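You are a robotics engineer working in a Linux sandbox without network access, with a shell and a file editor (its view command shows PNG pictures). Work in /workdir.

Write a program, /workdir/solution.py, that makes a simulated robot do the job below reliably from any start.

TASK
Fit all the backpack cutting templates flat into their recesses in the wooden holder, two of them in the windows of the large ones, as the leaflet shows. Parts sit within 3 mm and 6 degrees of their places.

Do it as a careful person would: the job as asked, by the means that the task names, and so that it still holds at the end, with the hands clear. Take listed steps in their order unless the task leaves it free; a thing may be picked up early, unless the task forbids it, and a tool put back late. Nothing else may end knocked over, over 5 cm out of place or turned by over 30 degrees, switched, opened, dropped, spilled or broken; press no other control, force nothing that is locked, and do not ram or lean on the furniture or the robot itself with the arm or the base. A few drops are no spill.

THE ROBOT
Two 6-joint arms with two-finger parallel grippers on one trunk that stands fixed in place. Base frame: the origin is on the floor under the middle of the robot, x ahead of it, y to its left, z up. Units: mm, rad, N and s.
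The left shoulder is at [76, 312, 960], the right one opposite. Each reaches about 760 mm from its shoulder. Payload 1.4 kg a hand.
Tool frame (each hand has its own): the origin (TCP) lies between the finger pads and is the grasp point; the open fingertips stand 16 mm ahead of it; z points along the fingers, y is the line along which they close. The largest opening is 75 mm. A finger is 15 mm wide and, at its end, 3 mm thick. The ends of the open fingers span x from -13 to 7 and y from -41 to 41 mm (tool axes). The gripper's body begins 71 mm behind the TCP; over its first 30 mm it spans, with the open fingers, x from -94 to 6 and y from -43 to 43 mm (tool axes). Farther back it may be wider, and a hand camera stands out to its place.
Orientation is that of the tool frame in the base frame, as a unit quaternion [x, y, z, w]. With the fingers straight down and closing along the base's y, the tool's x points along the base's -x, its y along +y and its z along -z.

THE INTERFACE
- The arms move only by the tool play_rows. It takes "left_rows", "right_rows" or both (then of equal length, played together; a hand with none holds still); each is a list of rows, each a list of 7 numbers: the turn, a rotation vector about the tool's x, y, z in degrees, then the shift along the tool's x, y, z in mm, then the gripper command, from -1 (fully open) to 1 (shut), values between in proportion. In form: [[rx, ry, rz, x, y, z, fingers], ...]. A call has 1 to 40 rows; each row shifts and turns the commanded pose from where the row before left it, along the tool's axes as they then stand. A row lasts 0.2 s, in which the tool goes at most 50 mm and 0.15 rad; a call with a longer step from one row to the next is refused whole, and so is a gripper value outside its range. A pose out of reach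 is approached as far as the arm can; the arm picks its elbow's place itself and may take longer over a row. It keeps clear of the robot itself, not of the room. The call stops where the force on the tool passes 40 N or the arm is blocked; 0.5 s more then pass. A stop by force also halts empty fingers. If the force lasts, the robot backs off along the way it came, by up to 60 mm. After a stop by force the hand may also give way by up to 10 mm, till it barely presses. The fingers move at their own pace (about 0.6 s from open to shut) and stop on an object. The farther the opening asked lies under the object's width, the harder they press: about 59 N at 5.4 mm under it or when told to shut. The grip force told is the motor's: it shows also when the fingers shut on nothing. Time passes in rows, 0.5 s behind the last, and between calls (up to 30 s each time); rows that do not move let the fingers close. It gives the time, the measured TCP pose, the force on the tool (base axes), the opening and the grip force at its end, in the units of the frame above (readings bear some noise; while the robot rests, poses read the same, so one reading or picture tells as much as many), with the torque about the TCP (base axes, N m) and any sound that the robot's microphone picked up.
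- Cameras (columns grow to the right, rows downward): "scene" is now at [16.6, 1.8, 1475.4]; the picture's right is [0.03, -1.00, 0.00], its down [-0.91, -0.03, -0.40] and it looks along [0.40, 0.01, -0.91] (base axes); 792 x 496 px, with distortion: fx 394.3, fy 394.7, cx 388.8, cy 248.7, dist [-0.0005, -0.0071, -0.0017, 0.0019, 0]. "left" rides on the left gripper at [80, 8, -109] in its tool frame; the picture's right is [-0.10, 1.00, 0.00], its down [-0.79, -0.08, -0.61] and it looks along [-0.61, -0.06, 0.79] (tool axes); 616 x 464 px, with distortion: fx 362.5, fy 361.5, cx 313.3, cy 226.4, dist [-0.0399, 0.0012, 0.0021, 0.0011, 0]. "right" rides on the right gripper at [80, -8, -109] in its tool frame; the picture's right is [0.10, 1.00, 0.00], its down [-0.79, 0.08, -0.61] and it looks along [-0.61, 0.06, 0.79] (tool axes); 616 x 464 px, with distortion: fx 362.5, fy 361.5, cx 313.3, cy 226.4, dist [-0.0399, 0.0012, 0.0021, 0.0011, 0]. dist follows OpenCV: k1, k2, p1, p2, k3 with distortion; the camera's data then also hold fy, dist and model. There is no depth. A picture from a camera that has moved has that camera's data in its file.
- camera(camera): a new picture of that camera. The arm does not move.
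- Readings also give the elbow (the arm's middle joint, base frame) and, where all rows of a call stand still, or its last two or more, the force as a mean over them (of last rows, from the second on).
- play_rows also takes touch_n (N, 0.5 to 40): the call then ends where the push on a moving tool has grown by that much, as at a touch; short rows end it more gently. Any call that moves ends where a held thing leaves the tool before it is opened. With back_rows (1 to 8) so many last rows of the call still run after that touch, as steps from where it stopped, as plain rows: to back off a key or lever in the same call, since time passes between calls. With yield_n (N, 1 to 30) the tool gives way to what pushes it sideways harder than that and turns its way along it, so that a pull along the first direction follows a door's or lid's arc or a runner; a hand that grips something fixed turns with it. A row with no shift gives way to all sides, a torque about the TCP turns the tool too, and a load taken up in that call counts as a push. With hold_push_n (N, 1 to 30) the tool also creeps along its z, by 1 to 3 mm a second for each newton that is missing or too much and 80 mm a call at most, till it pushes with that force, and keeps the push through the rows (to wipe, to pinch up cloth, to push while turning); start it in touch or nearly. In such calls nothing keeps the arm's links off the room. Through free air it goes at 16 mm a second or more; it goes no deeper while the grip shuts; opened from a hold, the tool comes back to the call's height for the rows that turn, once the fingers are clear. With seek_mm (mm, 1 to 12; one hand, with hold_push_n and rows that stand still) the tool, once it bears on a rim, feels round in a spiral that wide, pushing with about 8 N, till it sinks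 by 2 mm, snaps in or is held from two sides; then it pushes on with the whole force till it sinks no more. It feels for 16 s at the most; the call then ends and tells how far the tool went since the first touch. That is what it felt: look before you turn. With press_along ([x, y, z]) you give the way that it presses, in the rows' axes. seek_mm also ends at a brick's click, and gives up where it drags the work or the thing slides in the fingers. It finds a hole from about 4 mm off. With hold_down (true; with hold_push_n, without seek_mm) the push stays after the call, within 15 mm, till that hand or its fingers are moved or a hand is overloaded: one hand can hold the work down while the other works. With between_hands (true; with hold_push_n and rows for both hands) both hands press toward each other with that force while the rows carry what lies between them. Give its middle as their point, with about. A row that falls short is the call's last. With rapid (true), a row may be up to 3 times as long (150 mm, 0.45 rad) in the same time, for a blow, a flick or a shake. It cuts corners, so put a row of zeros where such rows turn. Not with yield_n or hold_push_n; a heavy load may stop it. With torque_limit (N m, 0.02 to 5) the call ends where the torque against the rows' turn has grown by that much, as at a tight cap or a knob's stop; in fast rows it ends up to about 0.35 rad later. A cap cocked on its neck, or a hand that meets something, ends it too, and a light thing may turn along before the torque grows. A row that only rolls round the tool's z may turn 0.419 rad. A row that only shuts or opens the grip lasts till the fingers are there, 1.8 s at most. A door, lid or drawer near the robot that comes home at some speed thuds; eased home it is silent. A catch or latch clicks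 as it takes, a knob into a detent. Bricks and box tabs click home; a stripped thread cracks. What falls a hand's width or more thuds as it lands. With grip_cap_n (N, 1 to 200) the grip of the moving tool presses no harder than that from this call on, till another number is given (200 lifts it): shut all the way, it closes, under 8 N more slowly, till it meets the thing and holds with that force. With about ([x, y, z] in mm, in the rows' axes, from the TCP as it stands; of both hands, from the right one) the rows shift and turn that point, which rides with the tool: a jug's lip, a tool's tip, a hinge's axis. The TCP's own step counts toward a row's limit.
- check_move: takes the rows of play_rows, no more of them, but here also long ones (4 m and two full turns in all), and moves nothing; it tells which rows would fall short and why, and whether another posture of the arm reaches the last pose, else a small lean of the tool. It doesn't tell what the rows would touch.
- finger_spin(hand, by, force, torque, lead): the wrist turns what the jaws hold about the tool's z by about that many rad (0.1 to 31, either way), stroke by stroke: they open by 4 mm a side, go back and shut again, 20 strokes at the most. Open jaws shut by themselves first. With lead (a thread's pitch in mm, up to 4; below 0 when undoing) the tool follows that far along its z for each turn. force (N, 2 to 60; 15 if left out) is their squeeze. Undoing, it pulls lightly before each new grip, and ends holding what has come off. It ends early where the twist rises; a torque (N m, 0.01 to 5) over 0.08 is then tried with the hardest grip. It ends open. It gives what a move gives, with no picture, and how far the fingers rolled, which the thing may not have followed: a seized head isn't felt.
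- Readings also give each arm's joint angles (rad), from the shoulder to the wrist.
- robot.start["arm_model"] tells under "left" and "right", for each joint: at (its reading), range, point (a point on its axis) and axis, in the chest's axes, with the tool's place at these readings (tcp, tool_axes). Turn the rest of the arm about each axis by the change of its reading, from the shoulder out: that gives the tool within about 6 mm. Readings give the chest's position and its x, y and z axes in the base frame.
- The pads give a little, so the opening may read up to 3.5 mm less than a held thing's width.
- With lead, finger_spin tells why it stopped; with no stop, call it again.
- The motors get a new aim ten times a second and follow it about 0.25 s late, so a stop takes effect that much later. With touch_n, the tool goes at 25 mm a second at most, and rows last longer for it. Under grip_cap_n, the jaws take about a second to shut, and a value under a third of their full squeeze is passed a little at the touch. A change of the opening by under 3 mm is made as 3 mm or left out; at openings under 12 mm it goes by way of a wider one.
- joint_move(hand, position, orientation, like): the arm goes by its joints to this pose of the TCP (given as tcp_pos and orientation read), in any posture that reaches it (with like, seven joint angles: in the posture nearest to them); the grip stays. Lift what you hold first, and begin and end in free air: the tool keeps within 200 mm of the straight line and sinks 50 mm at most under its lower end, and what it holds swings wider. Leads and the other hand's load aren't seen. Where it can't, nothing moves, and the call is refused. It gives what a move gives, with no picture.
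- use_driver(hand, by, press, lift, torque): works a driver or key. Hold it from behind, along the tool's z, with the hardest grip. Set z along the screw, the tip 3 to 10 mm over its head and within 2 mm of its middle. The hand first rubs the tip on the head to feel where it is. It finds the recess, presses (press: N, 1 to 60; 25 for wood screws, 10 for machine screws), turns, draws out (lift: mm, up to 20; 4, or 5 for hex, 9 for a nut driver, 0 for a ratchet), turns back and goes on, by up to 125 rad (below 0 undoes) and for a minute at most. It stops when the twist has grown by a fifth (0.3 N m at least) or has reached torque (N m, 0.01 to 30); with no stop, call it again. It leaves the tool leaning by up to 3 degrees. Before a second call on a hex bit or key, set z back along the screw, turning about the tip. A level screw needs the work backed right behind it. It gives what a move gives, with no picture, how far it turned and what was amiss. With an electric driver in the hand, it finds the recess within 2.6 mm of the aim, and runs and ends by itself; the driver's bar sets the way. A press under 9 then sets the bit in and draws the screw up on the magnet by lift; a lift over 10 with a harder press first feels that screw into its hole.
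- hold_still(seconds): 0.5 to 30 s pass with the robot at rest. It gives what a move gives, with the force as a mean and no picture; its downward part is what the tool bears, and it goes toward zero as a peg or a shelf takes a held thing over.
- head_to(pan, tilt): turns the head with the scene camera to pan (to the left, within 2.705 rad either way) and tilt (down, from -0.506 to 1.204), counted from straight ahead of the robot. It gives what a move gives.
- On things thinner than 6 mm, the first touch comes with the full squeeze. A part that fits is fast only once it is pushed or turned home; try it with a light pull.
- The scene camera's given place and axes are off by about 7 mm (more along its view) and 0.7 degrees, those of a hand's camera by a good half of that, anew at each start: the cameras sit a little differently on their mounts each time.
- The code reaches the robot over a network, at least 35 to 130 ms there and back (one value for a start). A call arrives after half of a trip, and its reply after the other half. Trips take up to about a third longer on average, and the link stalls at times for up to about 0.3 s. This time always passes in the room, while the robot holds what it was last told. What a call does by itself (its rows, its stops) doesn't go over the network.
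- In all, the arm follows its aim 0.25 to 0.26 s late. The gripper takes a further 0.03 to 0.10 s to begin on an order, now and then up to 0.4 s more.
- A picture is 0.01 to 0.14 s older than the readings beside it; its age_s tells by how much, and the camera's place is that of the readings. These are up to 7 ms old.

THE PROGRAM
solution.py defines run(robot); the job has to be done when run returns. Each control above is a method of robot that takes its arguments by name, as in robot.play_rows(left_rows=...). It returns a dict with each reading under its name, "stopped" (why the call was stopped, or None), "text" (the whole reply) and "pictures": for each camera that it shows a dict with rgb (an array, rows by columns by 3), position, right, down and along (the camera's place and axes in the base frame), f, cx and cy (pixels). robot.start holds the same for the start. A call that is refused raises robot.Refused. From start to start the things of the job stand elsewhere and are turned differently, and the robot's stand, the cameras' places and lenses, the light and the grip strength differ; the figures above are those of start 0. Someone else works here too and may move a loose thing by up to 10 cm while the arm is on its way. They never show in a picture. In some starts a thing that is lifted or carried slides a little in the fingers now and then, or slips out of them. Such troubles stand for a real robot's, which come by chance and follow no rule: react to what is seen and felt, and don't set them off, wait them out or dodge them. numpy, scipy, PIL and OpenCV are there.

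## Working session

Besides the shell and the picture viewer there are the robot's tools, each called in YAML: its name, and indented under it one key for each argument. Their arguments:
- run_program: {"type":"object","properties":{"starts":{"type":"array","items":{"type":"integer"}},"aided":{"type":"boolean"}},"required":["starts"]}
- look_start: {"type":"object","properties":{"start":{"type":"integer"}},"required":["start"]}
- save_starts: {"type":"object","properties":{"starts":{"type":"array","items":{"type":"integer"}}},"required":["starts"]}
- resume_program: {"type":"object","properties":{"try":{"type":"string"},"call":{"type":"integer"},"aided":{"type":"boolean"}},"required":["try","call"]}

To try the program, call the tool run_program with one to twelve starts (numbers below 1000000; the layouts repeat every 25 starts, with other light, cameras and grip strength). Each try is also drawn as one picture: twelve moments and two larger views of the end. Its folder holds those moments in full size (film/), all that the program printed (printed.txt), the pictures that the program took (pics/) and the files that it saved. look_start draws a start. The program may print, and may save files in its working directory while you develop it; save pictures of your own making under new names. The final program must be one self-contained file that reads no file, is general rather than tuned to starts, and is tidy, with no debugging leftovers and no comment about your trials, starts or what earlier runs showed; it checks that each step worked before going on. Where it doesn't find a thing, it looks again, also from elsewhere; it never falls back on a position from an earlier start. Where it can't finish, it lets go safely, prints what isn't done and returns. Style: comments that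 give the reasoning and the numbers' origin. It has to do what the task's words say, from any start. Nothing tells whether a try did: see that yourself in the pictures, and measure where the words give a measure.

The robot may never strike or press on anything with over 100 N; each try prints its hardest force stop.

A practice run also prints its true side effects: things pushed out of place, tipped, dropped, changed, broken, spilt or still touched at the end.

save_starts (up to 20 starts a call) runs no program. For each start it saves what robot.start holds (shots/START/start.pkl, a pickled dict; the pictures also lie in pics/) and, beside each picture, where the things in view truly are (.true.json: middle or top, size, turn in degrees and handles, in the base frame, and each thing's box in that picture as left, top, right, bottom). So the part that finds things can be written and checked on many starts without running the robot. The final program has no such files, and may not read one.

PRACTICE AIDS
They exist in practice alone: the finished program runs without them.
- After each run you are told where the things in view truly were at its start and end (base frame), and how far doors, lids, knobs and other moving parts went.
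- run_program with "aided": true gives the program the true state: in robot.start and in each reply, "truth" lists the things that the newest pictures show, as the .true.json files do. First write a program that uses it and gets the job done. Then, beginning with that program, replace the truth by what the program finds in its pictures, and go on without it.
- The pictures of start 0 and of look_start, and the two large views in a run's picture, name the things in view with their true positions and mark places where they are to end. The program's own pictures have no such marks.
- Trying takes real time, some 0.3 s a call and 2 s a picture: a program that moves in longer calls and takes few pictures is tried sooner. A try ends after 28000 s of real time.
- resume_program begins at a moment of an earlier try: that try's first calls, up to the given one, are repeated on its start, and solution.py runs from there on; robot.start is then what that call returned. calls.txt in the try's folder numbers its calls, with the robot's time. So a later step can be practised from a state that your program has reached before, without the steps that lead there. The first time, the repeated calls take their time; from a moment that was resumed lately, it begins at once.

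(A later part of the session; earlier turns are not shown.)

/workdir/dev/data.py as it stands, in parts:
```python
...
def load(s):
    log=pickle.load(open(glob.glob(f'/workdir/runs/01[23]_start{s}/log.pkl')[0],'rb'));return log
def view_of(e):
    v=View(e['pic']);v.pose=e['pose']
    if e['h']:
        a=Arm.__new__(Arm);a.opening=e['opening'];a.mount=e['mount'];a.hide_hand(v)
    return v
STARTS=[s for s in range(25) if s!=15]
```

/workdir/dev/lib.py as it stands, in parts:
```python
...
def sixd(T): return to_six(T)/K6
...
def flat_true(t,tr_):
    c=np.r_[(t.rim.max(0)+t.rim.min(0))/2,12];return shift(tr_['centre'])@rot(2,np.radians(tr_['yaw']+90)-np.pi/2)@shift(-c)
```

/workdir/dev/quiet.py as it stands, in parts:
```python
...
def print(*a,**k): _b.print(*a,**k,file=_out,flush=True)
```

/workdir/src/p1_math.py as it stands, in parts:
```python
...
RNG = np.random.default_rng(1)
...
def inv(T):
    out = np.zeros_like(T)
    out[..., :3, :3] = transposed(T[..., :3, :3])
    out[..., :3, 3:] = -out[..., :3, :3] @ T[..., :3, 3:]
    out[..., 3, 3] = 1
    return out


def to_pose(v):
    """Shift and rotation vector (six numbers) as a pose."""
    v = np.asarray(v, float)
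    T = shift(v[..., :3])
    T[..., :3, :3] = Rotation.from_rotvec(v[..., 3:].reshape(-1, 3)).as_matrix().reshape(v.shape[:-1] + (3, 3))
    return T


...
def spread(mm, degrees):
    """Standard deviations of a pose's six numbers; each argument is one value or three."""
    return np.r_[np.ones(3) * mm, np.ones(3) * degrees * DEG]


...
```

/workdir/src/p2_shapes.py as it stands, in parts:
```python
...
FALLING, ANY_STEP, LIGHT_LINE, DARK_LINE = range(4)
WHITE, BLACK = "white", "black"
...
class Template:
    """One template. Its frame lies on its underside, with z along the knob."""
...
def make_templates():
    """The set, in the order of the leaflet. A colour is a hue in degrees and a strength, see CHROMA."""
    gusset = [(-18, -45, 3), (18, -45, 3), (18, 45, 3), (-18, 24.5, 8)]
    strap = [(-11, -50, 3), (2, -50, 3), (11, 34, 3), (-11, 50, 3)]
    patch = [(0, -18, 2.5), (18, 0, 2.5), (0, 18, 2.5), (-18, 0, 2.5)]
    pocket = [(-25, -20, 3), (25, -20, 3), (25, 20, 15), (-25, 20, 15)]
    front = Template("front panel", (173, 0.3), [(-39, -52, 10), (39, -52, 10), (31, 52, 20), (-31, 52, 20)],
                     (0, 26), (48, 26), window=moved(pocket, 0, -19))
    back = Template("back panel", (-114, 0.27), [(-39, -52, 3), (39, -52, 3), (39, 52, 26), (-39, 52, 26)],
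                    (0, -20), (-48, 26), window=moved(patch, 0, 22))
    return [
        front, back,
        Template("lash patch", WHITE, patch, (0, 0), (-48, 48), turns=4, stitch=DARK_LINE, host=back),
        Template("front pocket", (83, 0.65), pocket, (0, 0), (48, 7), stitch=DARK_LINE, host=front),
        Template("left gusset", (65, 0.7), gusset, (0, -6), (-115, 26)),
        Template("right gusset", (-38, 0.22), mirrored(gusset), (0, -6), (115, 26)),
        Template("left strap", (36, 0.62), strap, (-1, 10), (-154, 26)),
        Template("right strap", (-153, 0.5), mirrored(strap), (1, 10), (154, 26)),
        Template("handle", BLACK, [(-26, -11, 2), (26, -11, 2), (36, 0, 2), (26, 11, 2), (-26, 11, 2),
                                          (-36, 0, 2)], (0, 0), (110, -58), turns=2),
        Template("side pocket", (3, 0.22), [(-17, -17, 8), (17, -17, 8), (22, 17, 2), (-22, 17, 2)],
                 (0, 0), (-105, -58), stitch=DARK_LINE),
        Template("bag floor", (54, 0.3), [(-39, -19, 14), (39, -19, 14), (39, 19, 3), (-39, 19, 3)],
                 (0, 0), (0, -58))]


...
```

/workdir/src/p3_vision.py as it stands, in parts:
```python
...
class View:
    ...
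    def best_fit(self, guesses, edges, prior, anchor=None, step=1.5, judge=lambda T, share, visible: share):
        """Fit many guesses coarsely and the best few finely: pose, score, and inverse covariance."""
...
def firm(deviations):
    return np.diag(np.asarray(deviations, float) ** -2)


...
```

```bash
cd /workdir; cat src/p5_arm.py src/p6_find.py
```

```text
# -------------------------------------------------------------------------------------- the arms

WIDE_OPEN = 75.0


class Trouble(Exception):
    """A step did not work as planned."""


class Arm:
    """One arm with its camera: where it truly is, and how to bring it where it should be.

    The readings differ from the truth by an offset in each joint and by a shift of the whole arm.
    Both are learnt from pictures of the holder.
    """

    ERRORS = np.r_[np.array([1, 1, 1, 4, 3, 4]) * DEG, spread(15, 1)]
    # How far a joint's command must lead before the joint overcomes its friction.
    DEAD_BAND = np.array([0.2, 0.75, 0.55, 0.3, 0.4, 0.35]) * DEG

    def __init__(self, robot, name, side):
        self.robot, self.name, self.side = robot, name, side
        self.read(robot.start)
        self.command, self.aperture = self.reading, WIDE_OPEN
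        self.mount = inv(self.reading) @ View(robot.start["pictures"][name]).pose
        self.errors, self.doubt, self.sightings = np.zeros(12), np.diag(self.ERRORS ** 2), []
        self.lead = np.stack([self.DEAD_BAND] * 2)
        self.held = self.in_hand = None

    def read(self, reply):
        self.joints = np.delete(reply[self.name + "_joint angles"], 2)
        self.reading = forward(self.side, self.joints)
        # The joints are told in steps of 0.1 degrees, the position more finely.
        self.finer = reply[self.name + "_tcp_pos"] - self.reading[:3, 3]
        self.reading[:3, 3] += self.finer
        self.opening = reply[self.name + "_width"]
        self.force = np.array(reply[self.name + "_ft_force"])

    # ---- calibration

    def base(self, errors):
        return shift(shoulder(self.side)) @ to_pose(errors[..., 6:]) @ shift(-shoulder(self.side))

    def tool_at(self, joints, errors=None):
        errors = self.errors if errors is None else errors
        return self.base(errors) @ forward(self.side, joints + errors[..., :6])

    def joints_for(self, tools):
        """Joint readings at which the tool truly is at these poses, and their margin to the limits."""
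        joints, margin = backward(self.side, inv(self.base(self.errors)) @ tools)
        joints = joints - self.errors[:6]
        return joints, np.minimum(margin, backward(self.side, forward(self.side, joints))[1])

    @property
    def tool(self):
        return shift(self.finer) @ self.tool_at(self.joints)

    def learn(self, camera):
        """Add a camera pose measured on the holder, and solve for the arm's errors anew."""
        self.sightings.append((self.joints, shift(-self.finer) @ camera @ inv(self.mount)))
        joints, tools = map(np.array, zip(*self.sightings))
        noise = spread(1.0, 0.2)   # play in the joints, which no reading shows
        for _ in range(4):
            trials = self.errors + np.r_[np.zeros((1, 12)), np.diag(self.ERRORS) * 1e-3]
            misses = (to_six(inv(tools) @ self.tool_at(joints, trials[:, None])) / noise).reshape(13, -1)
            slope = (misses[1:] - misses[0]) / (self.ERRORS[:, None] * 1e-3)
            weight = np.repeat(1 / (1 + (misses[0].reshape(-1, 6) ** 2).sum(1) / 50), 6)
            self.doubt = np.linalg.inv(slope * weight @ slope.T + firm(self.ERRORS))
            self.errors = self.errors - self.doubt @ (slope * weight @ misses[0] + firm(self.ERRORS) @ self.errors)

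    def possible_cameras(self, count):
        errors = RNG.multivariate_normal(self.errors, self.doubt, count)
        return self.tool_at(self.joints, errors) @ to_pose(RNG.normal(size=(count, 6)) * spread(1.0, 0.2)) @ self.mount

    def look(self):
        view = View(self.robot.camera(camera=self.name)["pictures"][self.name])
        view.pose = self.tool @ self.mount
        return view

    def hide_hand(self, view):
        half = self.opening / 2 + 27
        carriage = grid((8, -94), (-half, half), (-62, -110))
        for body in [carriage] + [hull for half_finger in FINGER_HULLS for hull in both_fingers(half_finger, self.opening)]:
            view.hide(carry(inv(self.mount), body))
        return view

    # ---- motion

    def play(self, path, **options):
        """Command a row for each set of joint angles. Tells why the arm stopped early, if it did."""
        grip = float(np.clip(1 - 2 * self.aperture / WIDE_OPEN, -1, 1))
        poses = forward(self.side, np.array(path))
        for chunk in np.split(poses, range(40, len(poses), 40)):
            steps = to_six(inv(np.r_[self.command[None], chunk[:-1]]) @ chunk)
            rows = np.c_[steps[:, 3:] / DEG, steps[:, :3], np.full(len(chunk), grip)]
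            reply = self.robot.play_rows(**{self.name + "_rows": rows.tolist()}, **options)
            self.read(reply)
            self.reply = reply
            self.command = chunk[-1]
            if reply["stopped"] or "out of reach" in reply["text"]:
                self.command = self.reading
                return reply["stopped"] or "out of reach"
        return None

    @property
    def aim(self):
        return backward(self.side, self.command)[0]

    def between(self, start, end, speed):
        """Joint angles from after `start` to `end`, so that a row stays under `speed` mm and 0.12 rad."""
        line = forward(self.side, np.linspace(start, end, 21))
        steps = to_six(inv(line[:-1]) @ line[1:])
        rows = 20 * max(norm(steps[:, :3]).max() / speed, norm(steps[:, 3:]).max() / min(0.12, speed / 150))
        return list(np.linspace(start, end, int(rows) + 2)[1:])

    def jump(self, joints):
        """Go by the robot's own joint move, which also fixes the commanded pose anew."""
        T = forward(self.side, joints)
        self.read(self.robot.joint_move(hand=self.name, position=T[:3, 3].tolist(),
                                        orientation=Rotation.from_matrix(T[:3, :3]).as_quat().tolist()))
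        self.command = T

    def travel(self, room, goal):
        """Go to joint angles by the first clear way: straight, or raised and drawn back at the ends."""
        start = self.aim
        raises = np.array([[0, -0.12, 0, 0.06, 0, 0], [0, -0.3, 0.2, 0.05, 0, 0], [0, -0.65, 0.7, -0.1, 0, 0]])
        routes = [[start, goal]] + [[start, np.clip(start + up, JOINT_LOW + 0.05, JOINT_HIGH - 0.05),
                                     np.clip(goal + up, JOINT_LOW + 0.05, JOINT_HIGH - 0.05), goal] for up in raises]
        worst = []
        for route in routes:
            tools = self.tool_at(np.array([start] + [q for a, b in zip(route, route[1:]) for q in self.between(a, b, 8)]))
            free = room.clearance(tools, max(self.opening, self.aperture))
            if self.held:
                free = np.minimum(free, room.above(tools @ self.in_hand, self.held.points, room.near))
            # Near its ends a way may be as tight as they are; farther off it needs 30 mm.
            wanted = np.minimum.reduce([np.full(len(free), 30.0)] + [
                min(free[i], 20) - 3 + 0.25 * norm(tools[:, :3, 3] - tools[i, :3, 3]) for i in (0, -1)])
            worst.append((free - wanted).min())
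            if worst[-1] >= 0:
                break
        route = routes[int(np.argmax(worst))]
        path = [q for a, b in zip(route, route[1:]) for q in self.between(a, b, 30)]
        # Slow down at the end and lead by the dead band, so that the arm arrives and stays there.
        lead = self.DEAD_BAND * np.clip((goal - route[-2]) / (2 * DEG), -1, 1)
        last = path[-2] if len(path) > 1 else start
        stop = self.play(path[:-1] + [(last + 2 * goal) / 3, goal + lead, goal + lead, goal])
        if stop:
            raise Trouble(f"the {self.name} arm stopped on its way: {stop}")

    def glide(self, target, speed=8, learn=True, **options):
        """A short straight move in which each joint is led by its dead band from the start."""
        now, goal = self.joints_for(np.array([self.tool, target]))[0]
        change = goal - now
        way = (change > 0).astype(int), np.arange(6)
        moving = np.abs(change) > 0.05 * DEG
        lead = np.sign(change) * self.lead[way] * moving
        path = [now + lead * 0.7] + [q + lead for q in self.between(now, goal, speed)] + [goal + lead, goal]
        stop = self.play(self.between(self.aim, path[0], 30)[:-1] + path, **options)
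        if learn and not stop:
            short = (goal - self.joints_for(self.tool)[0]) * np.sign(change) * moving
            self.lead[way] = np.clip(self.lead[way] + 0.5 * short, 0.4 * self.DEAD_BAND, 1.7 * self.DEAD_BAND)
        return stop

    def settle(self, target, mm, tries=4):
        for _ in range(tries):
            miss = to_six(inv(self.tool) @ target)
            if norm(miss[:3]) < mm and norm(miss[3:]) < mm * 0.5 * DEG:
                return
            self.glide(target)

    def grip(self, aperture, **options):
        self.aperture = aperture
        return self.play([self.aim], **options)



# ------------------------------------------------------------------------- finding the templates

# Two axes across the grey of log RGB. Shade moves a colour only a little in their plane.
CHROMA = np.array([[1, -1, 0] / np.sqrt(2), [1, 1, -2] / np.sqrt(6)], "f4")
LYING_FLAT = firm(spread([15, 15, 2.5], [0.5, 0.5, 20]))
LYING_ANYHOW = firm(spread(10, 15))


def soften(image, sigma):
    """A wide blur, at a quarter of the size."""
    return blur(cv2.resize(image.astype("f4"), None, fx=0.25, fy=0.25, interpolation=cv2.INTER_AREA), sigma / 4)


class Finder:
    """Looks for templates anywhere in a hand camera's picture: by colour first, then by their edges."""

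    def __init__(self, view, room):
        self.view, self.room, self.eye = view, room, view.pose[:3, 3]
        self.scale = view.picture["f"] / (self.eye[2] - room.table)   # pixels per mm, roughly
        smooth = blur(view.solid, 1.2)
        self.grey, chroma = smooth.mean(2), smooth @ CHROMA.T
        # Board and table are grey, so their tint is that of the light and the camera.
        uv = view.pixels(room.plain)
        uv = uv[sample(view.free, uv) > 0.99]
        self.chroma = chroma - (np.median(sample(chroma, uv), 0) if len(uv) > 20 else 0)

    def tint(self, t):
        """For each pixel, how well it suits the template's plate (0 to 1)."""
        if t.colour in (WHITE, BLACK):
            shade = self.grey - np.log(110) if t.colour == WHITE else np.log(190) - self.grey
            return (np.clip(3 - norm(self.chroma) / 0.1, 0, 1) * np.clip(shade / 0.3, 0, 1)).astype("f4")
        hue, strength = t.colour
        along, across = np.moveaxis(self.chroma @ rot(2, hue * DEG)[:2, :2] / strength, -1, 0)
        return (np.clip(2 * (along - 2 * np.abs(across)), 0, 1) * np.clip(4.5 - 2 * along, 0, 1)).astype("f4")

    def on_ground(self, uv):
        ray = self.view.ray(uv)
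        for level in self.room.levels:
            spot = self.eye + ray * (level + PLATE - self.eye[2]) / min(ray[2], -0.1)
            if self.room.height(spot) > level - 1:
                break
        return spot

    def spots(self, t, tint):
        """Places on the ground where the template may be, the likeliest first."""
        view, size = self.view, t.size * self.scale
        if t.colour in (WHITE, BLACK):
            # Board and table are as white and as black, but only a thing has edges that run all ways.
            edge = np.clip(view.contrast / 0.05 - 0.4, 0, 1) * cv2.erode(view.free, disc(7))
            clue = soften(edge, 8 * self.scale) - norm(soften(view.grain * edge[..., None], 8 * self.scale))
            clue *= soften(tint * view.free, 8 * self.scale) * soften(norm(self.chroma) < 0.2, 8 * self.scale) ** 2
        else:
            clue = soften(tint * view.free, size / 2.5) - soften(tint * view.free, size)
        peaks = np.argwhere((clue == cv2.dilate(clue, disc(size / 4))) & (clue > max(0.03, 0.25 * clue.max())))
        return [self.on_ground(peak[::-1] * 4 + 1.5) for peak in peaks[np.argsort(-clue[tuple(peaks.T)])]]

    def laid(self, t, attitudes, spot):
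        """Poses, in the camera's frame, that rest on the ground about in line with `spot`."""
        scatter = at_height(RNG.normal(size=(len(attitudes), 2)), 0)
        rays = spot + scatter * t.size / 4 - self.eye
        ground = self.room.height(spot + scatter[::-1] * t.size / 2)
        offset = attitudes[:, :3, :3] @ t.middle
        height = ground + offset[:, 2] - carry(attitudes, t.points[t.hull.vertices])[..., 2].min(1)
        where = self.eye + rays * ((height - self.eye[2]) / rays[:, 2])[:, None]
        return inv(self.view.pose) @ shift(where - offset) @ attitudes

    def coloured(self, t, T, tint):
        uv = self.view.project(carry(T, t.inner))
        seen = sample(self.view.free, uv)
        return (sample(tint, uv) * seen).sum(1) / (0.8 * seen.sum(1) + 0.2 * len(t.inner))

    def varied(self, t, poses, count, flat):
        """Offspring of good poses: slid, tilted or turned round, since a fit can catch on half the edges."""
        mm, degrees = ([t.size / 6] * 2 + [0], [0, 0, 6]) if flat else ([t.size / 6] * 2 + [3], [18, 18, 10])
        moves = to_pose(RNG.normal(size=(count, 6)) * spread(mm, np.array(degrees)))
        turns = [rot(2, np.pi), rot(2, np.pi / 2)] + ([] if flat else [rot(0, np.pi), rot(1, np.pi)])
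        turns = np.array(turns + [np.eye(4)] * 5)
        moves = turns[RNG.integers(len(turns), size=count)] @ moves
        return poses[np.arange(count) % len(poses)] @ shift(t.middle) @ moves @ shift(-t.middle)

    def breed(self, t, guesses, flat, tint):
        view, prior = self.view, LYING_FLAT if flat else LYING_ANYHOW

        def judge(T, share, visible):
            # A quarter of any edges are met by chance; the more are met beyond that, the surer the pose.
            poses = view.pose @ T
            gap = self.room.above(poses, t.points[t.hull.vertices], self.room.ground)
            likely = np.where(lean(poses) > 155 * DEG, 0.5, 1) / (1 + (gap / 12) ** 4)
            return (share - 0.25) / 0.75 * visible / 0.55 * np.minimum(0.4 + self.coloured(t, T, tint), 1) * likely

        poses, merits = np.zeros((0, 4, 4)), np.zeros(0)
        for _ in range(3 if flat else 4):
            fitted, gained = view.sift(guesses, guesses, t.edges, prior, (8, 8, 5, 3), 4.0, judge)
            poses, merits = np.r_[poses, fitted], np.r_[merits, gained]
            order = np.argsort(-merits)[:60]
            marks = carry(poses[order], [(0, 0, 0), (0, 0, KNOB_TOP)])
            twin = np.tril(norm(marks[:, None] - marks).max(-1) < 3, -1).any(1)
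            order = order[~twin][:12]
            poses, merits = poses[order], merits[order]
            guesses = self.varied(t, poses[:8], 64 if flat else 200, flat)
        T, merit, _ = view.best_fit(poses, t.edges, prior, judge=judge)
        return view.pose @ T, merit + 0.05 * flat

    def search(self, t, near=None, radius=np.inf):
        """The best pose of the template in the world, and its merit."""
        tint, neutral = self.tint(t), t.colour in (WHITE, BLACK)
        spots = [s for s in self.spots(t, tint) if self.room.may_lie(s) and (near is None or norm(s - near) < radius)]
        found = [(None, 0.0)]
        for flat in (True, False):
            for spot in spots[:4 if neutral else 3]:
                attitudes = rot(2, RNG.uniform(0, 2 * np.pi, 1500)) if flat else t.attitudes(3000)
                guesses = self.laid(t, attitudes, spot)
                if not neutral:
                    guesses = guesses[np.argsort(-self.coloured(t, guesses, tint))]
                found.append(self.breed(t, guesses[:200 if flat else 600], flat, tint))
                if flat and found[-1][1] > 0.6:
                    return found[-1]
        return max(found, key=lambda f: f[1])
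```

```bash
cd /workdir; cat dev/x2.py dev/quiet.py dev/lib.py dev/data.py dev/w4.py
```

```text
import pickle,time
np.set_printoptions(precision=2,suppress=True,linewidth=170)
K6=np.array([1,1,1,DEG,DEG,DEG])
def sixd(T): return to_six(T)/K6
DOWN=rot(1,np.pi)
def grasp(yaw,pitch): return shift(0,0,17)@rot(2,yaw)@rot(1,-pitch)@DOWN@shift(0,0,-8)
class Exp:
    def __init__(s,robot):
        s.robot=robot;s.log=[];s.TS=make_templates();s.H=Holder(s.TS);s.arms=[Arm(robot,'left',1),Arm(robot,'right',-1)]
    def note(s,tag,a,v,**k): s.log.append(dict(tag=tag,h=a and a.name,pic=v.picture,pose=v.pose,mount=a and a.mount,opening=a and a.opening,joints=a and a.joints,**k))
    def park(s,a): return backward(a.side,shift(230,500*a.side,985)@DOWN)[0]
    def start(s):
        for a in s.arms: a.jump(s.park(a))
        s.robot.head_to(pan=0,tilt=1.0)
        r=s.robot.camera(camera='scene');v=View(r['pictures']['scene']);H=s.H
        g=grid(np.arange(350,720,18.),np.arange(-300,301,18.),np.arange(0,360,12)*DEG)
        G=search_holder(v,H,inv(v.pose)@shift(at_height(g[:,:2],786))@rot(2,g[:,2]),lambda n:RNG.normal(size=(n,6))*spread([15,15,10],[1e-3,1e-3,8]))
        T,sc,_=v.best_fit(G[:6],H.edges,firm(spread([20,20,10],[.7,.7,10])),step=3)
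        W=v.pose@T;H.pose=shift(W[:3,3])@rot(2,heading(W));v.pose=H.pose@inv(T);s.board=H.pose@shift(0,-14,-18);s.note('scene',None,v,truth=r['truth'],holder=H.pose)
        th=[t for t in r['truth'] if t['name'].startswith('back panel')][0]['centre'];s.W2T=shift(th[0]-32,th[1]-232,786)@rot(2,-np.pi/2)@inv(H.pose)
        for t in s.TS:
            q=[q for q in r['truth'] if q['name'].startswith(t.name)][0]
            t.pose=inv(s.W2T)@shift(q['centre'])@rot(2,np.radians(q['yaw']))@shift(-np.r_[(t.rim.max(0)+t.rim.min(0))/2,12])
        s.room=Room(H,s.board,s.TS)
    def locate(s,a,v,learn=True):
        H=s.H;T0=inv(v.pose)@H.pose;G=inv(a.possible_cameras(300))@H.pose
        prior=np.linalg.inv(np.cov(to_six(inv(T0)@G).T)*4)
        T,sc,_=v.best_fit(np.r_[T0[None],G[:11]],H.edges,prior,T0,step=3)
        if sc<.5:
            G=inv(a.possible_cameras(6000))@H.pose;D=to_six(inv(T0)@G)
            G=search_holder(v,H,G,lambda n:D[RNG.integers(len(D),size=n)])
            T,sc2,_=v.best_fit(G,H.edges,prior,T0,step=3);print('  wide',sc,sc2);sc=sc2
        cam=H.pose@inv(T);print('  holder',round(sc,2),sixd(inv(v.pose@inv(a.mount))@cam@inv(a.mount)))
        if sc>.45:
            if learn: a.learn(cam)
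            v.pose=cam
        return sc
    def viewpose(s,a,p,yaws,tilts,dist=110):
        g=grid(yaws,tilts);az=np.arctan2(*(p-shoulder(a.side))[1::-1])
        T=shift(p)@rot(2,az+g[:,0])@rot(1,-g[:,1])@DOWN@shift(25,0,-dist)
        q,m=a.joints_for(T);cost=np.abs(g[:,0]-yaws[len(yaws)//2])+np.abs(g[:,1]-tilts[0])+1e3*((m<.1)|(s.room.clearance(T,75)<35));return q[cost.argmin()]
    def calib(s,a):
        for i,(u,yaw,tilt,d) in enumerate([(60,0,15,170),(110,-70,10,130),(90,70,10,130),(0,0,45,130)]):
            a.travel(s.room,s.viewpose(a,carry(s.H.pose,[[-a.side*u,-10,0]])[0],(yaw+np.arange(-30,31,10))*DEG,(tilt+np.arange(0,45,5))*DEG,d));v=a.look()
            if i==0:
                M,sc=find_mount(v,a.mount,a.opening);print('mount',sc,sixd(inv(a.mount)@M));a.mount=M;v.pose=a.tool@M
            a.hide_hand(v);s.locate(a,v);s.note('cal',a,v)
        print(a.errors[:6]/DEG,a.errors[6:]/K6)
    def see(s,a,t,tag,mm=6,deg=3,n=60):
        v=a.hide_hand(a.look());T0=inv(v.pose)@t.pose
        G=T0@to_pose(RNG.normal(size=(n,6))*spread([mm,mm,mm/2],[1,1,deg]))
        T,sc,_=v.best_fit(G,t.edges,firm(spread(20,[2,2,20])),T0);W=v.pose@T
        print('  see',t.name,round(sc,2),sixd(inv(t.pose)@W));t.pose=W;s.note(tag,a,v,T=T,name=t.name)
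    def plan(s,a,t):
        g=grid(np.arange(0,360,5)*DEG,np.arange(-20,46,5)*DEG);G=grasp(g[:,0],g[:,1]);room=Room(s.H,s.board,s.TS,t);best=None
        for k in range(t.turns):
            goal=s.H.pose@t.seat@rot(2,2*np.pi*k/t.turns);ok=np.ones(len(G),bool);cost=np.abs(g[:,1])
            for P,c in((t.pose,0),(goal,0)):
                for up in(0,35):
                    q,m=a.joints_for(shift(0,0,up)@P@G);ok&=m>.08;cost=cost+.03/np.maximum(m,.01)
                ok&=room.clearance(shift(0,0,2)@P@G,26)>c
            cost[~ok]=1e9;i=cost.argmin()
            if best is None or cost[i]<best[0]: best=cost[i],G[i],goal,g[i]/DEG
        print('plan',t.name,best[0],best[3]);return best,room
    def pick(s,a,t):
        (c,G,goal,_),room=s.plan(a,t)
        if c>1e8: return
        a.aperture=36;a.travel(s.room,a.joints_for(shift(0,0,35)@t.pose@G)[0]);s.see(a,t,'hover')
        a.glide(shift(0,0,18)@t.pose@G);print('  glide',sixd(inv(shift(0,0,18)@t.pose@G)@a.tool))
        a.aperture=28;a.glide(t.pose@G);print('  glide',sixd(inv(t.pose@G)@a.tool));a.settle(t.pose@G,1.5);print('  settled',sixd(inv(t.pose@G)@a.tool))
        s.see(a,t,'down',1.5,1,20);print('  seen',sixd(inv(t.pose@G)@a.tool))
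        a.grip(0,grip_cap_n=s.cap);print('  grip',a.opening,a.reply[a.name+'_gripper_force'],a.reply['time_s'])
        a.held=t;a.in_hand=inv(a.tool)@t.pose
        a.glide(shift(0,0,35)@a.tool);t.pose=a.tool@a.in_hand;s.see(a,t,'lifted',1.5,1,20);a.in_hand=inv(a.tool)@t.pose;print('  in hand',sixd(G@a.in_hand),a.opening)
        return goal,room
    def both(s,a,t,goal,tag):
        v=a.hide_hand(a.look());T0=inv(a.mount)@a.in_hand
        T,sc,_=v.best_fit(T0@to_pose(RNG.normal(size=(12,6))*spread(.7,1)),t.edges,firm(spread(2,3)),T0)
        print('  held',round(sc,2),sixd(inv(T0)@T));a.in_hand=a.mount@T;v.hide(carry(T,t.points));s.locate(a,v);t.pose=v.pose@T
        print('  ',tag,'off',sixd(inv(goal)@t.pose),a.force);s.note(tag,a,v,T=T,name=t.name);return v.pose@inv(a.mount)
    def place(s,a,t,goal,room):
        a.travel(room,a.joints_for(shift(0,0,30)@goal@inv(a.in_hand))[0])
        W=s.both(a,t,goal,'over')
        for i in range(2):
            tg=a.tool@inv(W)@shift(0,0,9)@goal@inv(a.in_hand);a.glide(tg);print('  glide',sixd(inv(tg)@a.tool));a.settle(tg,.7);print('  settled',sixd(inv(tg)@a.tool))
            W=s.both(a,t,goal,'low')
        tg=a.tool@inv(W)@shift(0,0,4)@goal@inv(a.in_hand);a.glide(tg,4,False);W=s.both(a,t,goal,'touch')
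        if (inv(goal)@t.pose)[2,3]>3:
            d=a.reading[:3,:3].T@a.tool[:3,:3]@W[:3,:3].T@[0,0,-1]
            st=a.play([a.aim]*2,hold_push_n=8,seek_mm=3,press_along=(W[:3,:3].T@[0,0,-1]).tolist());print('  seek',st,a.reply['text'][:400].split('left_tcp')[0],a.reply['text'].split('head pan')[1]);a.command=a.reading
            s.both(a,t,goal,'sought')
        else:
            tg=a.tool@inv(W)@shift(0,0,-1)@goal@inv(a.in_hand);a.glide(tg,4,False);W=s.both(a,t,goal,'in')
        a.grip(28);a.held=None;a.glide(shift(0,0,35)@a.tool,learn=False);a.jump(a.aim)
        v=a.hide_hand(a.look());s.locate(a,v);T0=inv(v.pose)@t.pose
        T,sc,_=v.best_fit(T0@to_pose(RNG.normal(size=(30,6))*spread(1.5,1)),t.edges,firm(spread(5,5)),T0);t.pose=v.pose@T;print('  END',t.name,round(sc,2),sixd(inv(goal)@t.pose),a.reply['time_s']);s.note('end',a,v,T=T,name=t.name)
        s.room=Room(s.H,s.board,s.TS)
def run(robot):
    s=Exp(robot);s.cap=25;t0=time.time()
    try:
        s.start()
        for a,names in((s.arms[1],(0,3,7)),(s.arms[0],(1,6,10))):
            s.calib(a)
            for i in names:
                r=s.pick(a,s.TS[i])
                if r: s.place(a,s.TS[i],*r)
            a.aperture=75;a.travel(s.room,s.park(a))
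    finally:
        pickle.dump(s.log,open('log.pkl','wb'));print('real',time.time()-t0)

import builtins as _b
_out=open('out.txt','w')
def print(*a,**k): _b.print(*a,**k,file=_out,flush=True)
import sys,glob,pickle,time
for f in sorted(glob.glob('/workdir/src/p[0-9]*.py')): exec(compile(open(f).read(),f,'exec'))
np.set_printoptions(precision=2,suppress=True,linewidth=170)
K6=np.array([1,1,1,DEG,DEG,DEG])
def sixd(T): return to_six(T)/K6
def draw(v,T,edges,step=1.5,sc=2,im=None,flip=True):
    if im is None: im=cv2.resize(v.rgb,None,fx=sc,fy=sc,interpolation=cv2.INTER_CUBIC)
    P=edges(inv(T[None])[:,:3,3],step)[0][0];uv=v.project(carry(T,P));d,st,w,_,_=v.measure(T[None],edges,2,step)
    for a,w_,s_,d_ in zip(uv,w[0],st[0],d[0]):
        if w_>0: cv2.circle(im,tuple(((a+.5)*sc*16-8).astype(int)),12+2*sc,(0,255,0) if s_>.5 and abs(d_)<1 else (255,0,0),-1,cv2.LINE_AA,4)
    return im
def mont(ims,cols,f,flip=False):
    H=max(i.shape[0] for i in ims);W=max(i.shape[1] for i in ims)
    ims=[np.pad(i[::-1,::-1] if flip else i,((0,H-i.shape[0]),(0,W-i.shape[1]),(0,0))) for i in ims]
    while len(ims)%cols: ims.append(ims[0]*0)
    cv2.imwrite(f,np.vstack([np.hstack(ims[i:i+cols]) for i in range(0,len(ims),cols)])[:,:,::-1])
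def read_pose(r,h):
    T=shift(r[h+'_tcp_pos']);T[:3,:3]=Rotation.from_quat(r[h+'_orientation']).as_matrix();return T
import json
def truth_list(s):
    return json.load(open(glob.glob(f'/workdir/shots/{s}/pics/*scene*.true.json')[0]))['things']
def holder_true(s):
    t=[t for t in truth_list(s) if t['name'].startswith('back panel')][0]['centre'];return shift(t[0]-32,t[1]-232,786)@rot(2,-np.pi/2)
def flat_true(t,tr_):
    c=np.r_[(t.rim.max(0)+t.rim.min(0))/2,12];return shift(tr_['centre'])@rot(2,np.radians(tr_['yaw']+90)-np.pi/2)@shift(-c)
from lib import *
def load(s):
    log=pickle.load(open(glob.glob(f'/workdir/runs/01[23]_start{s}/log.pkl')[0],'rb'));return log
def view_of(e):
    v=View(e['pic']);v.pose=e['pose']
    if e['h']:
        a=Arm.__new__(Arm);a.opening=e['opening'];a.mount=e['mount'];a.hide_hand(v)
    return v
STARTS=[s for s in range(25) if s!=15]
from data import *
import multiprocessing as mp
cv2.setNumThreads(1)
def work(s):
    TS=make_templates();N={t.name:t for t in TS};H=Holder(TS)
    log=load(s);T2W=inv(log[0]['W2T']);H.pose=log[0]['holder'];board=H.pose@shift(0,-14,-18);room=Room(H,board,TS);res=[]
    for i,e in enumerate(log):
        if e['tag']!='part': continue
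        t=N[e['name']];q=[q for q in log[0]['truth'] if q['name'].startswith(t.name)][0]
        if len(sys.argv)>1 and not (q.get('tilt',0)>3 or t.colour in(WHITE,BLACK)): continue
        v=view_of(e);t0=time.time();P,sc=Finder(v,room).search(t);dt=time.time()-t0
        if P is None: res.append((s,i,t.name,q.get('tilt',0),None,0,np.ones(3)*99,0,0,dt));continue
        c=carry(inv(T2W)@P,[np.r_[(t.rim.max(0)+t.rim.min(0))/2,12]])[0]-q['centre']
        dy=(np.degrees(np.arctan2(*(inv(T2W)@P)[1::-1,0]))-q['yaw']+180/t.turns)%(360/t.turns)-180/t.turns
        res.append((s,i,t.name,q.get('tilt',0),P,sc,c,np.degrees(lean(P)),dy,dt))
    return res
if __name__=='__main__':
    R=sum(mp.Pool(2).map(work,STARTS),[]);pickle.dump(R,open('v/w4.pkl','wb'))
    ok={};bad_=[]
    for s,i,n,tl,P,sc,c,l,dy,dt in R:
        bad=norm(c)>11 or abs(l-tl)>8 or (tl<80 and abs(dy)>6 and n!='lash patch')
        if bad: bad_.append(f'{s} {i} {n[:9]} {tl}/{round(l)} {sc:.2f} d{norm(c):.0f} y{round(dy)}')
        else: ok.setdefault((n,tl>3),[]).append(sc)
    print(len(bad_),'; '.join(bad_[:45]))
    print('; '.join(f'{k[0][:9]}{"*"*k[1]} {min(v):.2f} {np.median(v):.2f}' for k,v in sorted(ok.items())),np.mean([r[-1] for r in R]))
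```

```bash
cd /workdir; cat dev/w5.py dev/w7.py dev/w10.py dev/w9.py; cat dev/x3.py | tail -45; ls runs v | head -80
```

```text
from data import *
import multiprocessing as mp
cv2.setNumThreads(1)
def work(s):
    TS=make_templates();log=load(s);T2W=inv(log[0]['W2T']);res=[]
    for i,e in enumerate(log):
        if e['tag']!='part': continue
        v=view_of(e)
        for k,t in enumerate(TS):
            q=[q for q in log[0]['truth'] if q['name'].startswith(t.name)][0]
            if q.get('tilt',0)>1: continue
            T0=inv(v.pose)@T2W@flat_true(t,q)
            if sample(v.free,v.project(carry(T0,t.points))).mean()<.97: continue
            G=T0@to_pose(RNG.normal(size=(40,6))*spread([4,4,2],[.01,.01,1]))
            T,sc,_=v.best_fit(G,t.edges,firm(spread([10,10,3],[.4,.4,2])),T0)
            res.append((s,i,k,T,sc,sixd(inv(T0)@T)))
    return res
if __name__=='__main__':
    R=sum(mp.Pool(2).map(work,STARTS),[]);pickle.dump(R,open('v/flat.pkl','wb'))
    for k,t in enumerate(make_templates()):
        r=[x for x in R if x[2]==k];D=np.array([x[5] for x in r]);print(t.name,len(r),np.percentile([x[4] for x in r],[5,50,95]),np.median(D,0),D.std(0))
from data import *
TS=make_templates();R=pickle.load(open('v/flat.pkl','rb'));L={s:load(s) for s in STARTS};V={}
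print('knob dx dy | window dx dy grow | outline grow | stitch in | knob r, top')
for k,t in enumerate(TS):
    A=np.eye(9)*1e-2;b=np.zeros(9);prof={}
    for s,i,kk,T,sc,_ in R:
        if kk!=k or sc<.5: continue
        if (s,i) not in V: V[s,i]=view_of(L[s][i])
        v=V[s,i];P,D,K,W=t.edges(inv(T[None])[:,:3,3],1.5);P=P[0];D=D[0]
        off,cl,w,J,_=v.measure(T[None],t.edges,3,1.5);off,cl,w,J=off[0],cl[0],w[0],J[0]
        knob=P[:,2]>7;st=K!=ANY_STEP;win=~knob&~st&(t.outline.outside(P[:,:2])<-2);rim=~knob&~st&~win
        out=np.c_[D[:,1],-D[:,0],0*D[:,0]];g=J[:,:3];gn=(g*out).sum(1);rad=(g[:,:2]*unit(P[:,:2])).sum(1)
        Jp=np.c_[g[:,0]*knob,g[:,1]*knob,g[:,0]*win,g[:,1]*win,-gn*win,gn*rim,-gn*st,rad*knob,g[:,2]*(P[:,2]>23)]
        ww=w*cl*(np.abs(off)<2.2)/.25
        F=np.c_[J,Jp];M=F.T*ww@F;r=F.T*ww@off;M[:6,:6]+=firm(spread([10,10,1.5],[.3,.3,2]))
        S=M[6:,:6]@np.linalg.inv(M[:6,:6]);A+=M[6:,6:]-S@M[:6,6:];b+=r[6:]-S@r[:6]
    print(f'{t.name:14}',np.linalg.solve(A,b))
from data import *
TS=make_templates();t=TS[2];out=[]
for s in (0,1,2,5,7,14,16,21):
    log=load(s);e=log[7];v=view_of(e);T2W=inv(log[0]['W2T']);q=[q for q in log[0]['truth'] if q['name'].startswith(t.name)][0]
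    T0=inv(v.pose)@T2W@flat_true(t,q);G=T0@to_pose(RNG.normal(size=(200,6))*spread([4,4,1],[.01,.01,1]))
    T,sc,_=v.best_fit(G,t.edges,firm(spread([10,10,1],[.4,.4,2])),T0);print(round(sc,2),sixd(inv(T0)@T)[:3],end='; ')
    c=v.project(carry(T,[[0,0,10]]))[0].astype(int);x0,y0=(c-38)*5
    for im in(cv2.resize(v.rgb,None,fx=5,fy=5,interpolation=cv2.INTER_CUBIC),draw(v,T,t.edges,sc=5)): out.append(im[y0:y0+380,x0:x0+380][::-1,::-1])
mont(out,4,'v/a.png')
from data import *
TS=make_templates();N={t.name:t for t in TS};H=Holder(TS);out=[]
a=list(map(int,sys.argv[1:]))
for s,i in zip(a[::2],a[1::2]):
    log=load(s);H.pose=log[0]['holder'];room=Room(H,H.pose@shift(0,-14,-18),TS);e=log[i];t=N[e['name']];v=view_of(e);F=Finder(v,room);ti=F.tint(t)
    P,sc=F.search(t);T=inv(v.pose)@P
    q=[q for q in log[0]['truth'] if q['name'].startswith(t.name)][0]
    c=v.pixels(carry(inv(log[0]['W2T']),[q['centre']]))[0].astype(int);x0,y0=np.clip(c-95,0,[426,274])*2
    im=cv2.resize(cv2.cvtColor((ti*v.free*255).astype('u1'),cv2.COLOR_GRAY2RGB),None,fx=2,fy=2)
    for k,x in enumerate([x for x in F.spots(t,ti) if room.may_lie(x)][:4]): cv2.putText(im,str(k),tuple((v.pixels(x[None])[0]*2).astype(int)),0,.8,(255,0,0),2)
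    out+=[x[y0:y0+380,x0:x0+380][::-1,::-1] for x in(draw(v,T,t.edges),im)];print(s,i,round(sc,2),end='; ')
out=[cv2.resize(o,None,fx=.66,fy=.66,interpolation=cv2.INTER_AREA) for o in out];mont(out,6,'v/a.png')
        if c>1e8: return
        a.aperture=36;a.travel(s.room,a.joints_for(shift(0,0,35)@t.pose@G)[0]);s.see(a,t,'hover')
        a.glide(shift(0,0,18)@t.pose@G);print('  glide',sixd(inv(shift(0,0,18)@t.pose@G)@a.tool))
        a.aperture=28;a.glide(t.pose@G);print('  glide',sixd(inv(t.pose@G)@a.tool));a.settle(t.pose@G,1.5);print('  settled',sixd(inv(t.pose@G)@a.tool))
        s.see(a,t,'down',1.5,1,20);print('  seen',sixd(inv(t.pose@G)@a.tool))
        a.grip(0,grip_cap_n=s.cap);print('  grip',a.opening,a.reply[a.name+'_gripper_force'],a.reply['time_s'])
        a.held=t;a.in_hand=inv(a.tool)@t.pose
        a.glide(shift(0,0,35)@a.tool);t.pose=a.tool@a.in_hand;s.see(a,t,'lifted',1.5,1,20);a.in_hand=inv(a.tool)@t.pose;print('  in hand',sixd(G@a.in_hand),a.opening)
        return goal,room
    def both(s,a,t,goal,tag):
        v=a.hide_hand(a.look());T0=inv(a.mount)@a.in_hand
        T,sc,_=v.best_fit(T0@to_pose(RNG.normal(size=(12,6))*spread(.7,1)),t.edges,firm(spread(2,3)),T0)
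        print('  held',round(sc,2),sixd(inv(T0)@T));a.in_hand=a.mount@T;v.hide(carry(T,t.points));s.locate(a,v);t.pose=v.pose@T
        print('  ',tag,'off',sixd(inv(goal)@t.pose),a.force);s.note(tag,a,v,T=T,name=t.name);return v.pose@inv(a.mount)
    def place(s,a,t,goal,room):
        a.travel(room,a.joints_for(shift(0,0,30)@goal@inv(a.in_hand))[0])
        W=s.both(a,t,goal,'over')
        for i in range(2):
            tg=a.tool@inv(W)@shift(0,0,9)@goal@inv(a.in_hand);a.glide(tg);print('  glide',sixd(inv(tg)@a.tool));a.settle(tg,.7);print('  settled',sixd(inv(tg)@a.tool))
            W=s.both(a,t,goal,'low')
        tg=a.tool@inv(W)@shift(0,0,4)@goal@inv(a.in_hand);a.glide(tg,4,False);W=s.both(a,t,goal,'touch')
        if (inv(goal)@t.pose)[2,3]>3:
            d=a.reading[:3,:3].T@a.tool[:3,:3]@W[:3,:3].T@[0,0,-1]
            st=a.play([a.aim]*2,hold_push_n=8,seek_mm=3,press_along=(W[:3,:3].T@[0,0,-1]).tolist());print('  seek',st,a.reply['text'][:400].split('left_tcp')[0],a.reply['text'].split('head pan')[1]);a.command=a.reading
            s.both(a,t,goal,'sought')
        else:
            tg=a.tool@inv(W)@shift(0,0,-1)@goal@inv(a.in_hand);a.glide(tg,4,False);W=s.both(a,t,goal,'in')
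        a.grip(28);a.held=None;a.glide(shift(0,0,35)@a.tool,learn=False);a.jump(a.aim)
        v=a.hide_hand(a.look());s.locate(a,v);T0=inv(v.pose)@t.pose
        T,sc,_=v.best_fit(T0@to_pose(RNG.normal(size=(30,6))*spread(1.5,1)),t.edges,firm(spread(5,5)),T0);t.pose=v.pose@T;print('  END',t.name,round(sc,2),sixd(inv(goal)@t.pose),a.reply['time_s']);s.note('end',a,v,T=T,name=t.name)
        s.room=Room(s.H,s.board,s.TS)

def run(robot):
    s=Exp(robot);t0=time.time()
    try:
        s.start()
        for a,names in((s.arms[1],(0,3,2,7,4,9)),(s.arms[0],(1,5,6,10,8))):
            s.calib(a)
            for i in names:
                t=s.TS[i];p=carry(t.pose,t.middle[None])[0]+np.r_[RNG.normal(size=2)*5,0]
                a.travel(s.room,s.viewpose(a,p,np.arange(-30,31,10)*DEG,np.arange(-10,50,5)*DEG,110));v=a.look();s.note('part',a,v,name=t.name,errors=a.errors)
            a.travel(s.room,s.park(a))
    finally:
        s.log[0]['W2T']=s.W2T
        pickle.dump(s.log,open('log.pkl','wb'));print('real',time.time()-t0)
runs:
002_start1
004_start0
005_start10
006_start10
007_start10
008_start10
009_start0
009_start10
009_start3
009_start4
010_start15
011_start15
012_start0
012_start1
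012_start10
012_start11
012_start2
012_start3
012_start4
012_start5
012_start6
012_start7
012_start8
012_start9
013_start12
013_start13
013_start14
013_start16
013_start17
013_start18
013_start19
013_start20
013_start21
013_start22
013_start23
013_start24

v:
a.png
b.png
c.png
d.png
d5
e2
e3
finger.pkl
flat.pkl
grid.pkl
holder.pkl
m0.png
m1.png
parts.pkl
scene.pkl
w4.pkl
```

```bash
cd /workdir/dev; export OMP_NUM_THREADS=1 OPENBLAS_NUM_THREADS=1; cat > w11.py <<'E'
from data import *
import multiprocessing as mp
cv2.setNumThreads(1)
VS=[]
for s in STARTS:
    log=load(s);T2W=inv(log[0]['W2T']);q=[q for q in log[0]['truth'] if q['name'].startswith('lash')][0]
    if q.get('tilt',0)>1: continue
    v=view_of(log[7]);VS.append((s,v,T2W,q))
def work(a):
    h,r,raw=a;t=Template('l',WHITE,[(0,-h,r),(h,0,r),(0,h,r),(-h,0,r)],(0,0),(-48,48),turns=4,stitch=DARK_LINE);o=[]
    for s,v,T2W,q in VS:
        keep=v.solid
        if raw: v.solid=v.log
        T0=inv(v.pose)@T2W@flat_true(t,q);G=T0@to_pose(RNG.normal(size=(100,6))*spread([4,4,1],[.01,.01,1]))
        T,sc,_=v.best_fit(G,t.edges,firm(spread([10,10,4],[.4,.4,2])),T0);o.append(np.r_[sc,sixd(inv(T0)@T)[:3]]);v.solid=keep
    o=np.array(o);return a,np.percentile(o[:,0],[10,50]),np.median(o[:,1:],0),o[:,1:].std(0)
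if __name__=='__main__':
    print(len(VS))
    for x in mp.Pool(2).map(work,[(h,r,raw) for raw in (0,1) for h in (18,18.7,19.4,20) for r in (2.5,4.5)]): print(*x)
E
python w11.py
```

```text
12
(18, 2.5, 0) [0.42 0.48] [-1.88 -1.04  4.72] [4.77 4.12 4.21]
(18, 4.5, 0) [0.4  0.47] [-2.19 -0.95  4.64] [4.81 4.1  4.47]
(18.7, 2.5, 0) [0.56 0.63] [-2.22 -1.21  5.39] [4.23 4.06 1.9 ]
(18.7, 4.5, 0) [0.55 0.65] [-2.26 -1.17  6.15] [4.27 4.2  2.09]
(19.4, 2.5, 0) [0.54 0.6 ] [-1.64 -1.37 -2.68] [2.96 2.65 1.88]
(19.4, 4.5, 0) [0.53 0.64] [-1.84 -1.26 -1.9 ] [3.02 2.77 2.05]
(20, 2.5, 0) [0.5  0.57] [-0.59 -1.29 -8.91] [2.11 1.89 2.01]
(20, 4.5, 0) [0.5 0.6] [-0.76 -1.25 -7.76] [2.27 1.94 1.9 ]
(18, 2.5, 1) [0.42 0.51] [-1.71 -1.07  4.2 ] [4.87 3.81 5.01]
(18, 4.5, 1) [0.41 0.47] [-1.61 -0.94  3.49] [4.6  3.83 4.55]
(18.7, 2.5, 1) [0.57 0.65] [-2.41 -1.24  4.01] [4.1  3.92 1.79]
(18.7, 4.5, 1) [0.54 0.66] [-2.33 -1.2   4.72] [4.07 3.93 2.22]
(19.4, 2.5, 1) [0.56 0.62] [-1.58 -1.43 -3.76] [2.88 2.5  1.78]
(19.4, 4.5, 1) [0.55 0.64] [-1.8  -1.32 -3.24] [2.97 2.6  1.85]
(20, 2.5, 1) [0.53 0.59] [-0.32 -1.32 -9.98] [2.05 1.83 1.88]
(20, 4.5, 1) [0.53 0.61] [-0.57 -1.32 -9.18] [2.17 1.83 1.93]
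```

```bash
cd /workdir; export OMP_NUM_THREADS=1 OPENBLAS_NUM_THREADS=1; sed -i 's/patch = \[(0, -18, 2.5), (18, 0, 2.5), (0, 18, 2.5), (-18, 0, 2.5)\]/patch = [(0, -19, 4.5), (19, 0, 4.5), (0, 19, 4.5), (-19, 0, 4.5)]/' src/p2_shapes.py; grep -n "patch = " src/p2_shapes.py; PYTHONPATH=dev python dev/w10.py
```

```text
160:    patch = [(0, -19, 4.5), (19, 0, 4.5), (0, 19, 4.5), (-19, 0, 4.5)]Traceback (most recent call last):
  File "/workdir/dev/w10.py", line 1, in <module>
    from data import *
  File "/workdir/dev/data.py", line 1, in <module>
    from lib import *
  File "/workdir/dev/lib.py", line 2, in <module>
    for f in sorted(glob.glob('/workdir/src/p[0-9]*.py')): exec(compile(open(f).read(),f,'exec'))
                                                           ~~~~^^^^^^^^^^^^^^^^^^^^^^^^^^^^^^^^^^
  File "/workdir/src/p1_math.py", line 5, in <module>
    import cv2
ModuleNotFoundError: No module named 'cv2'
```

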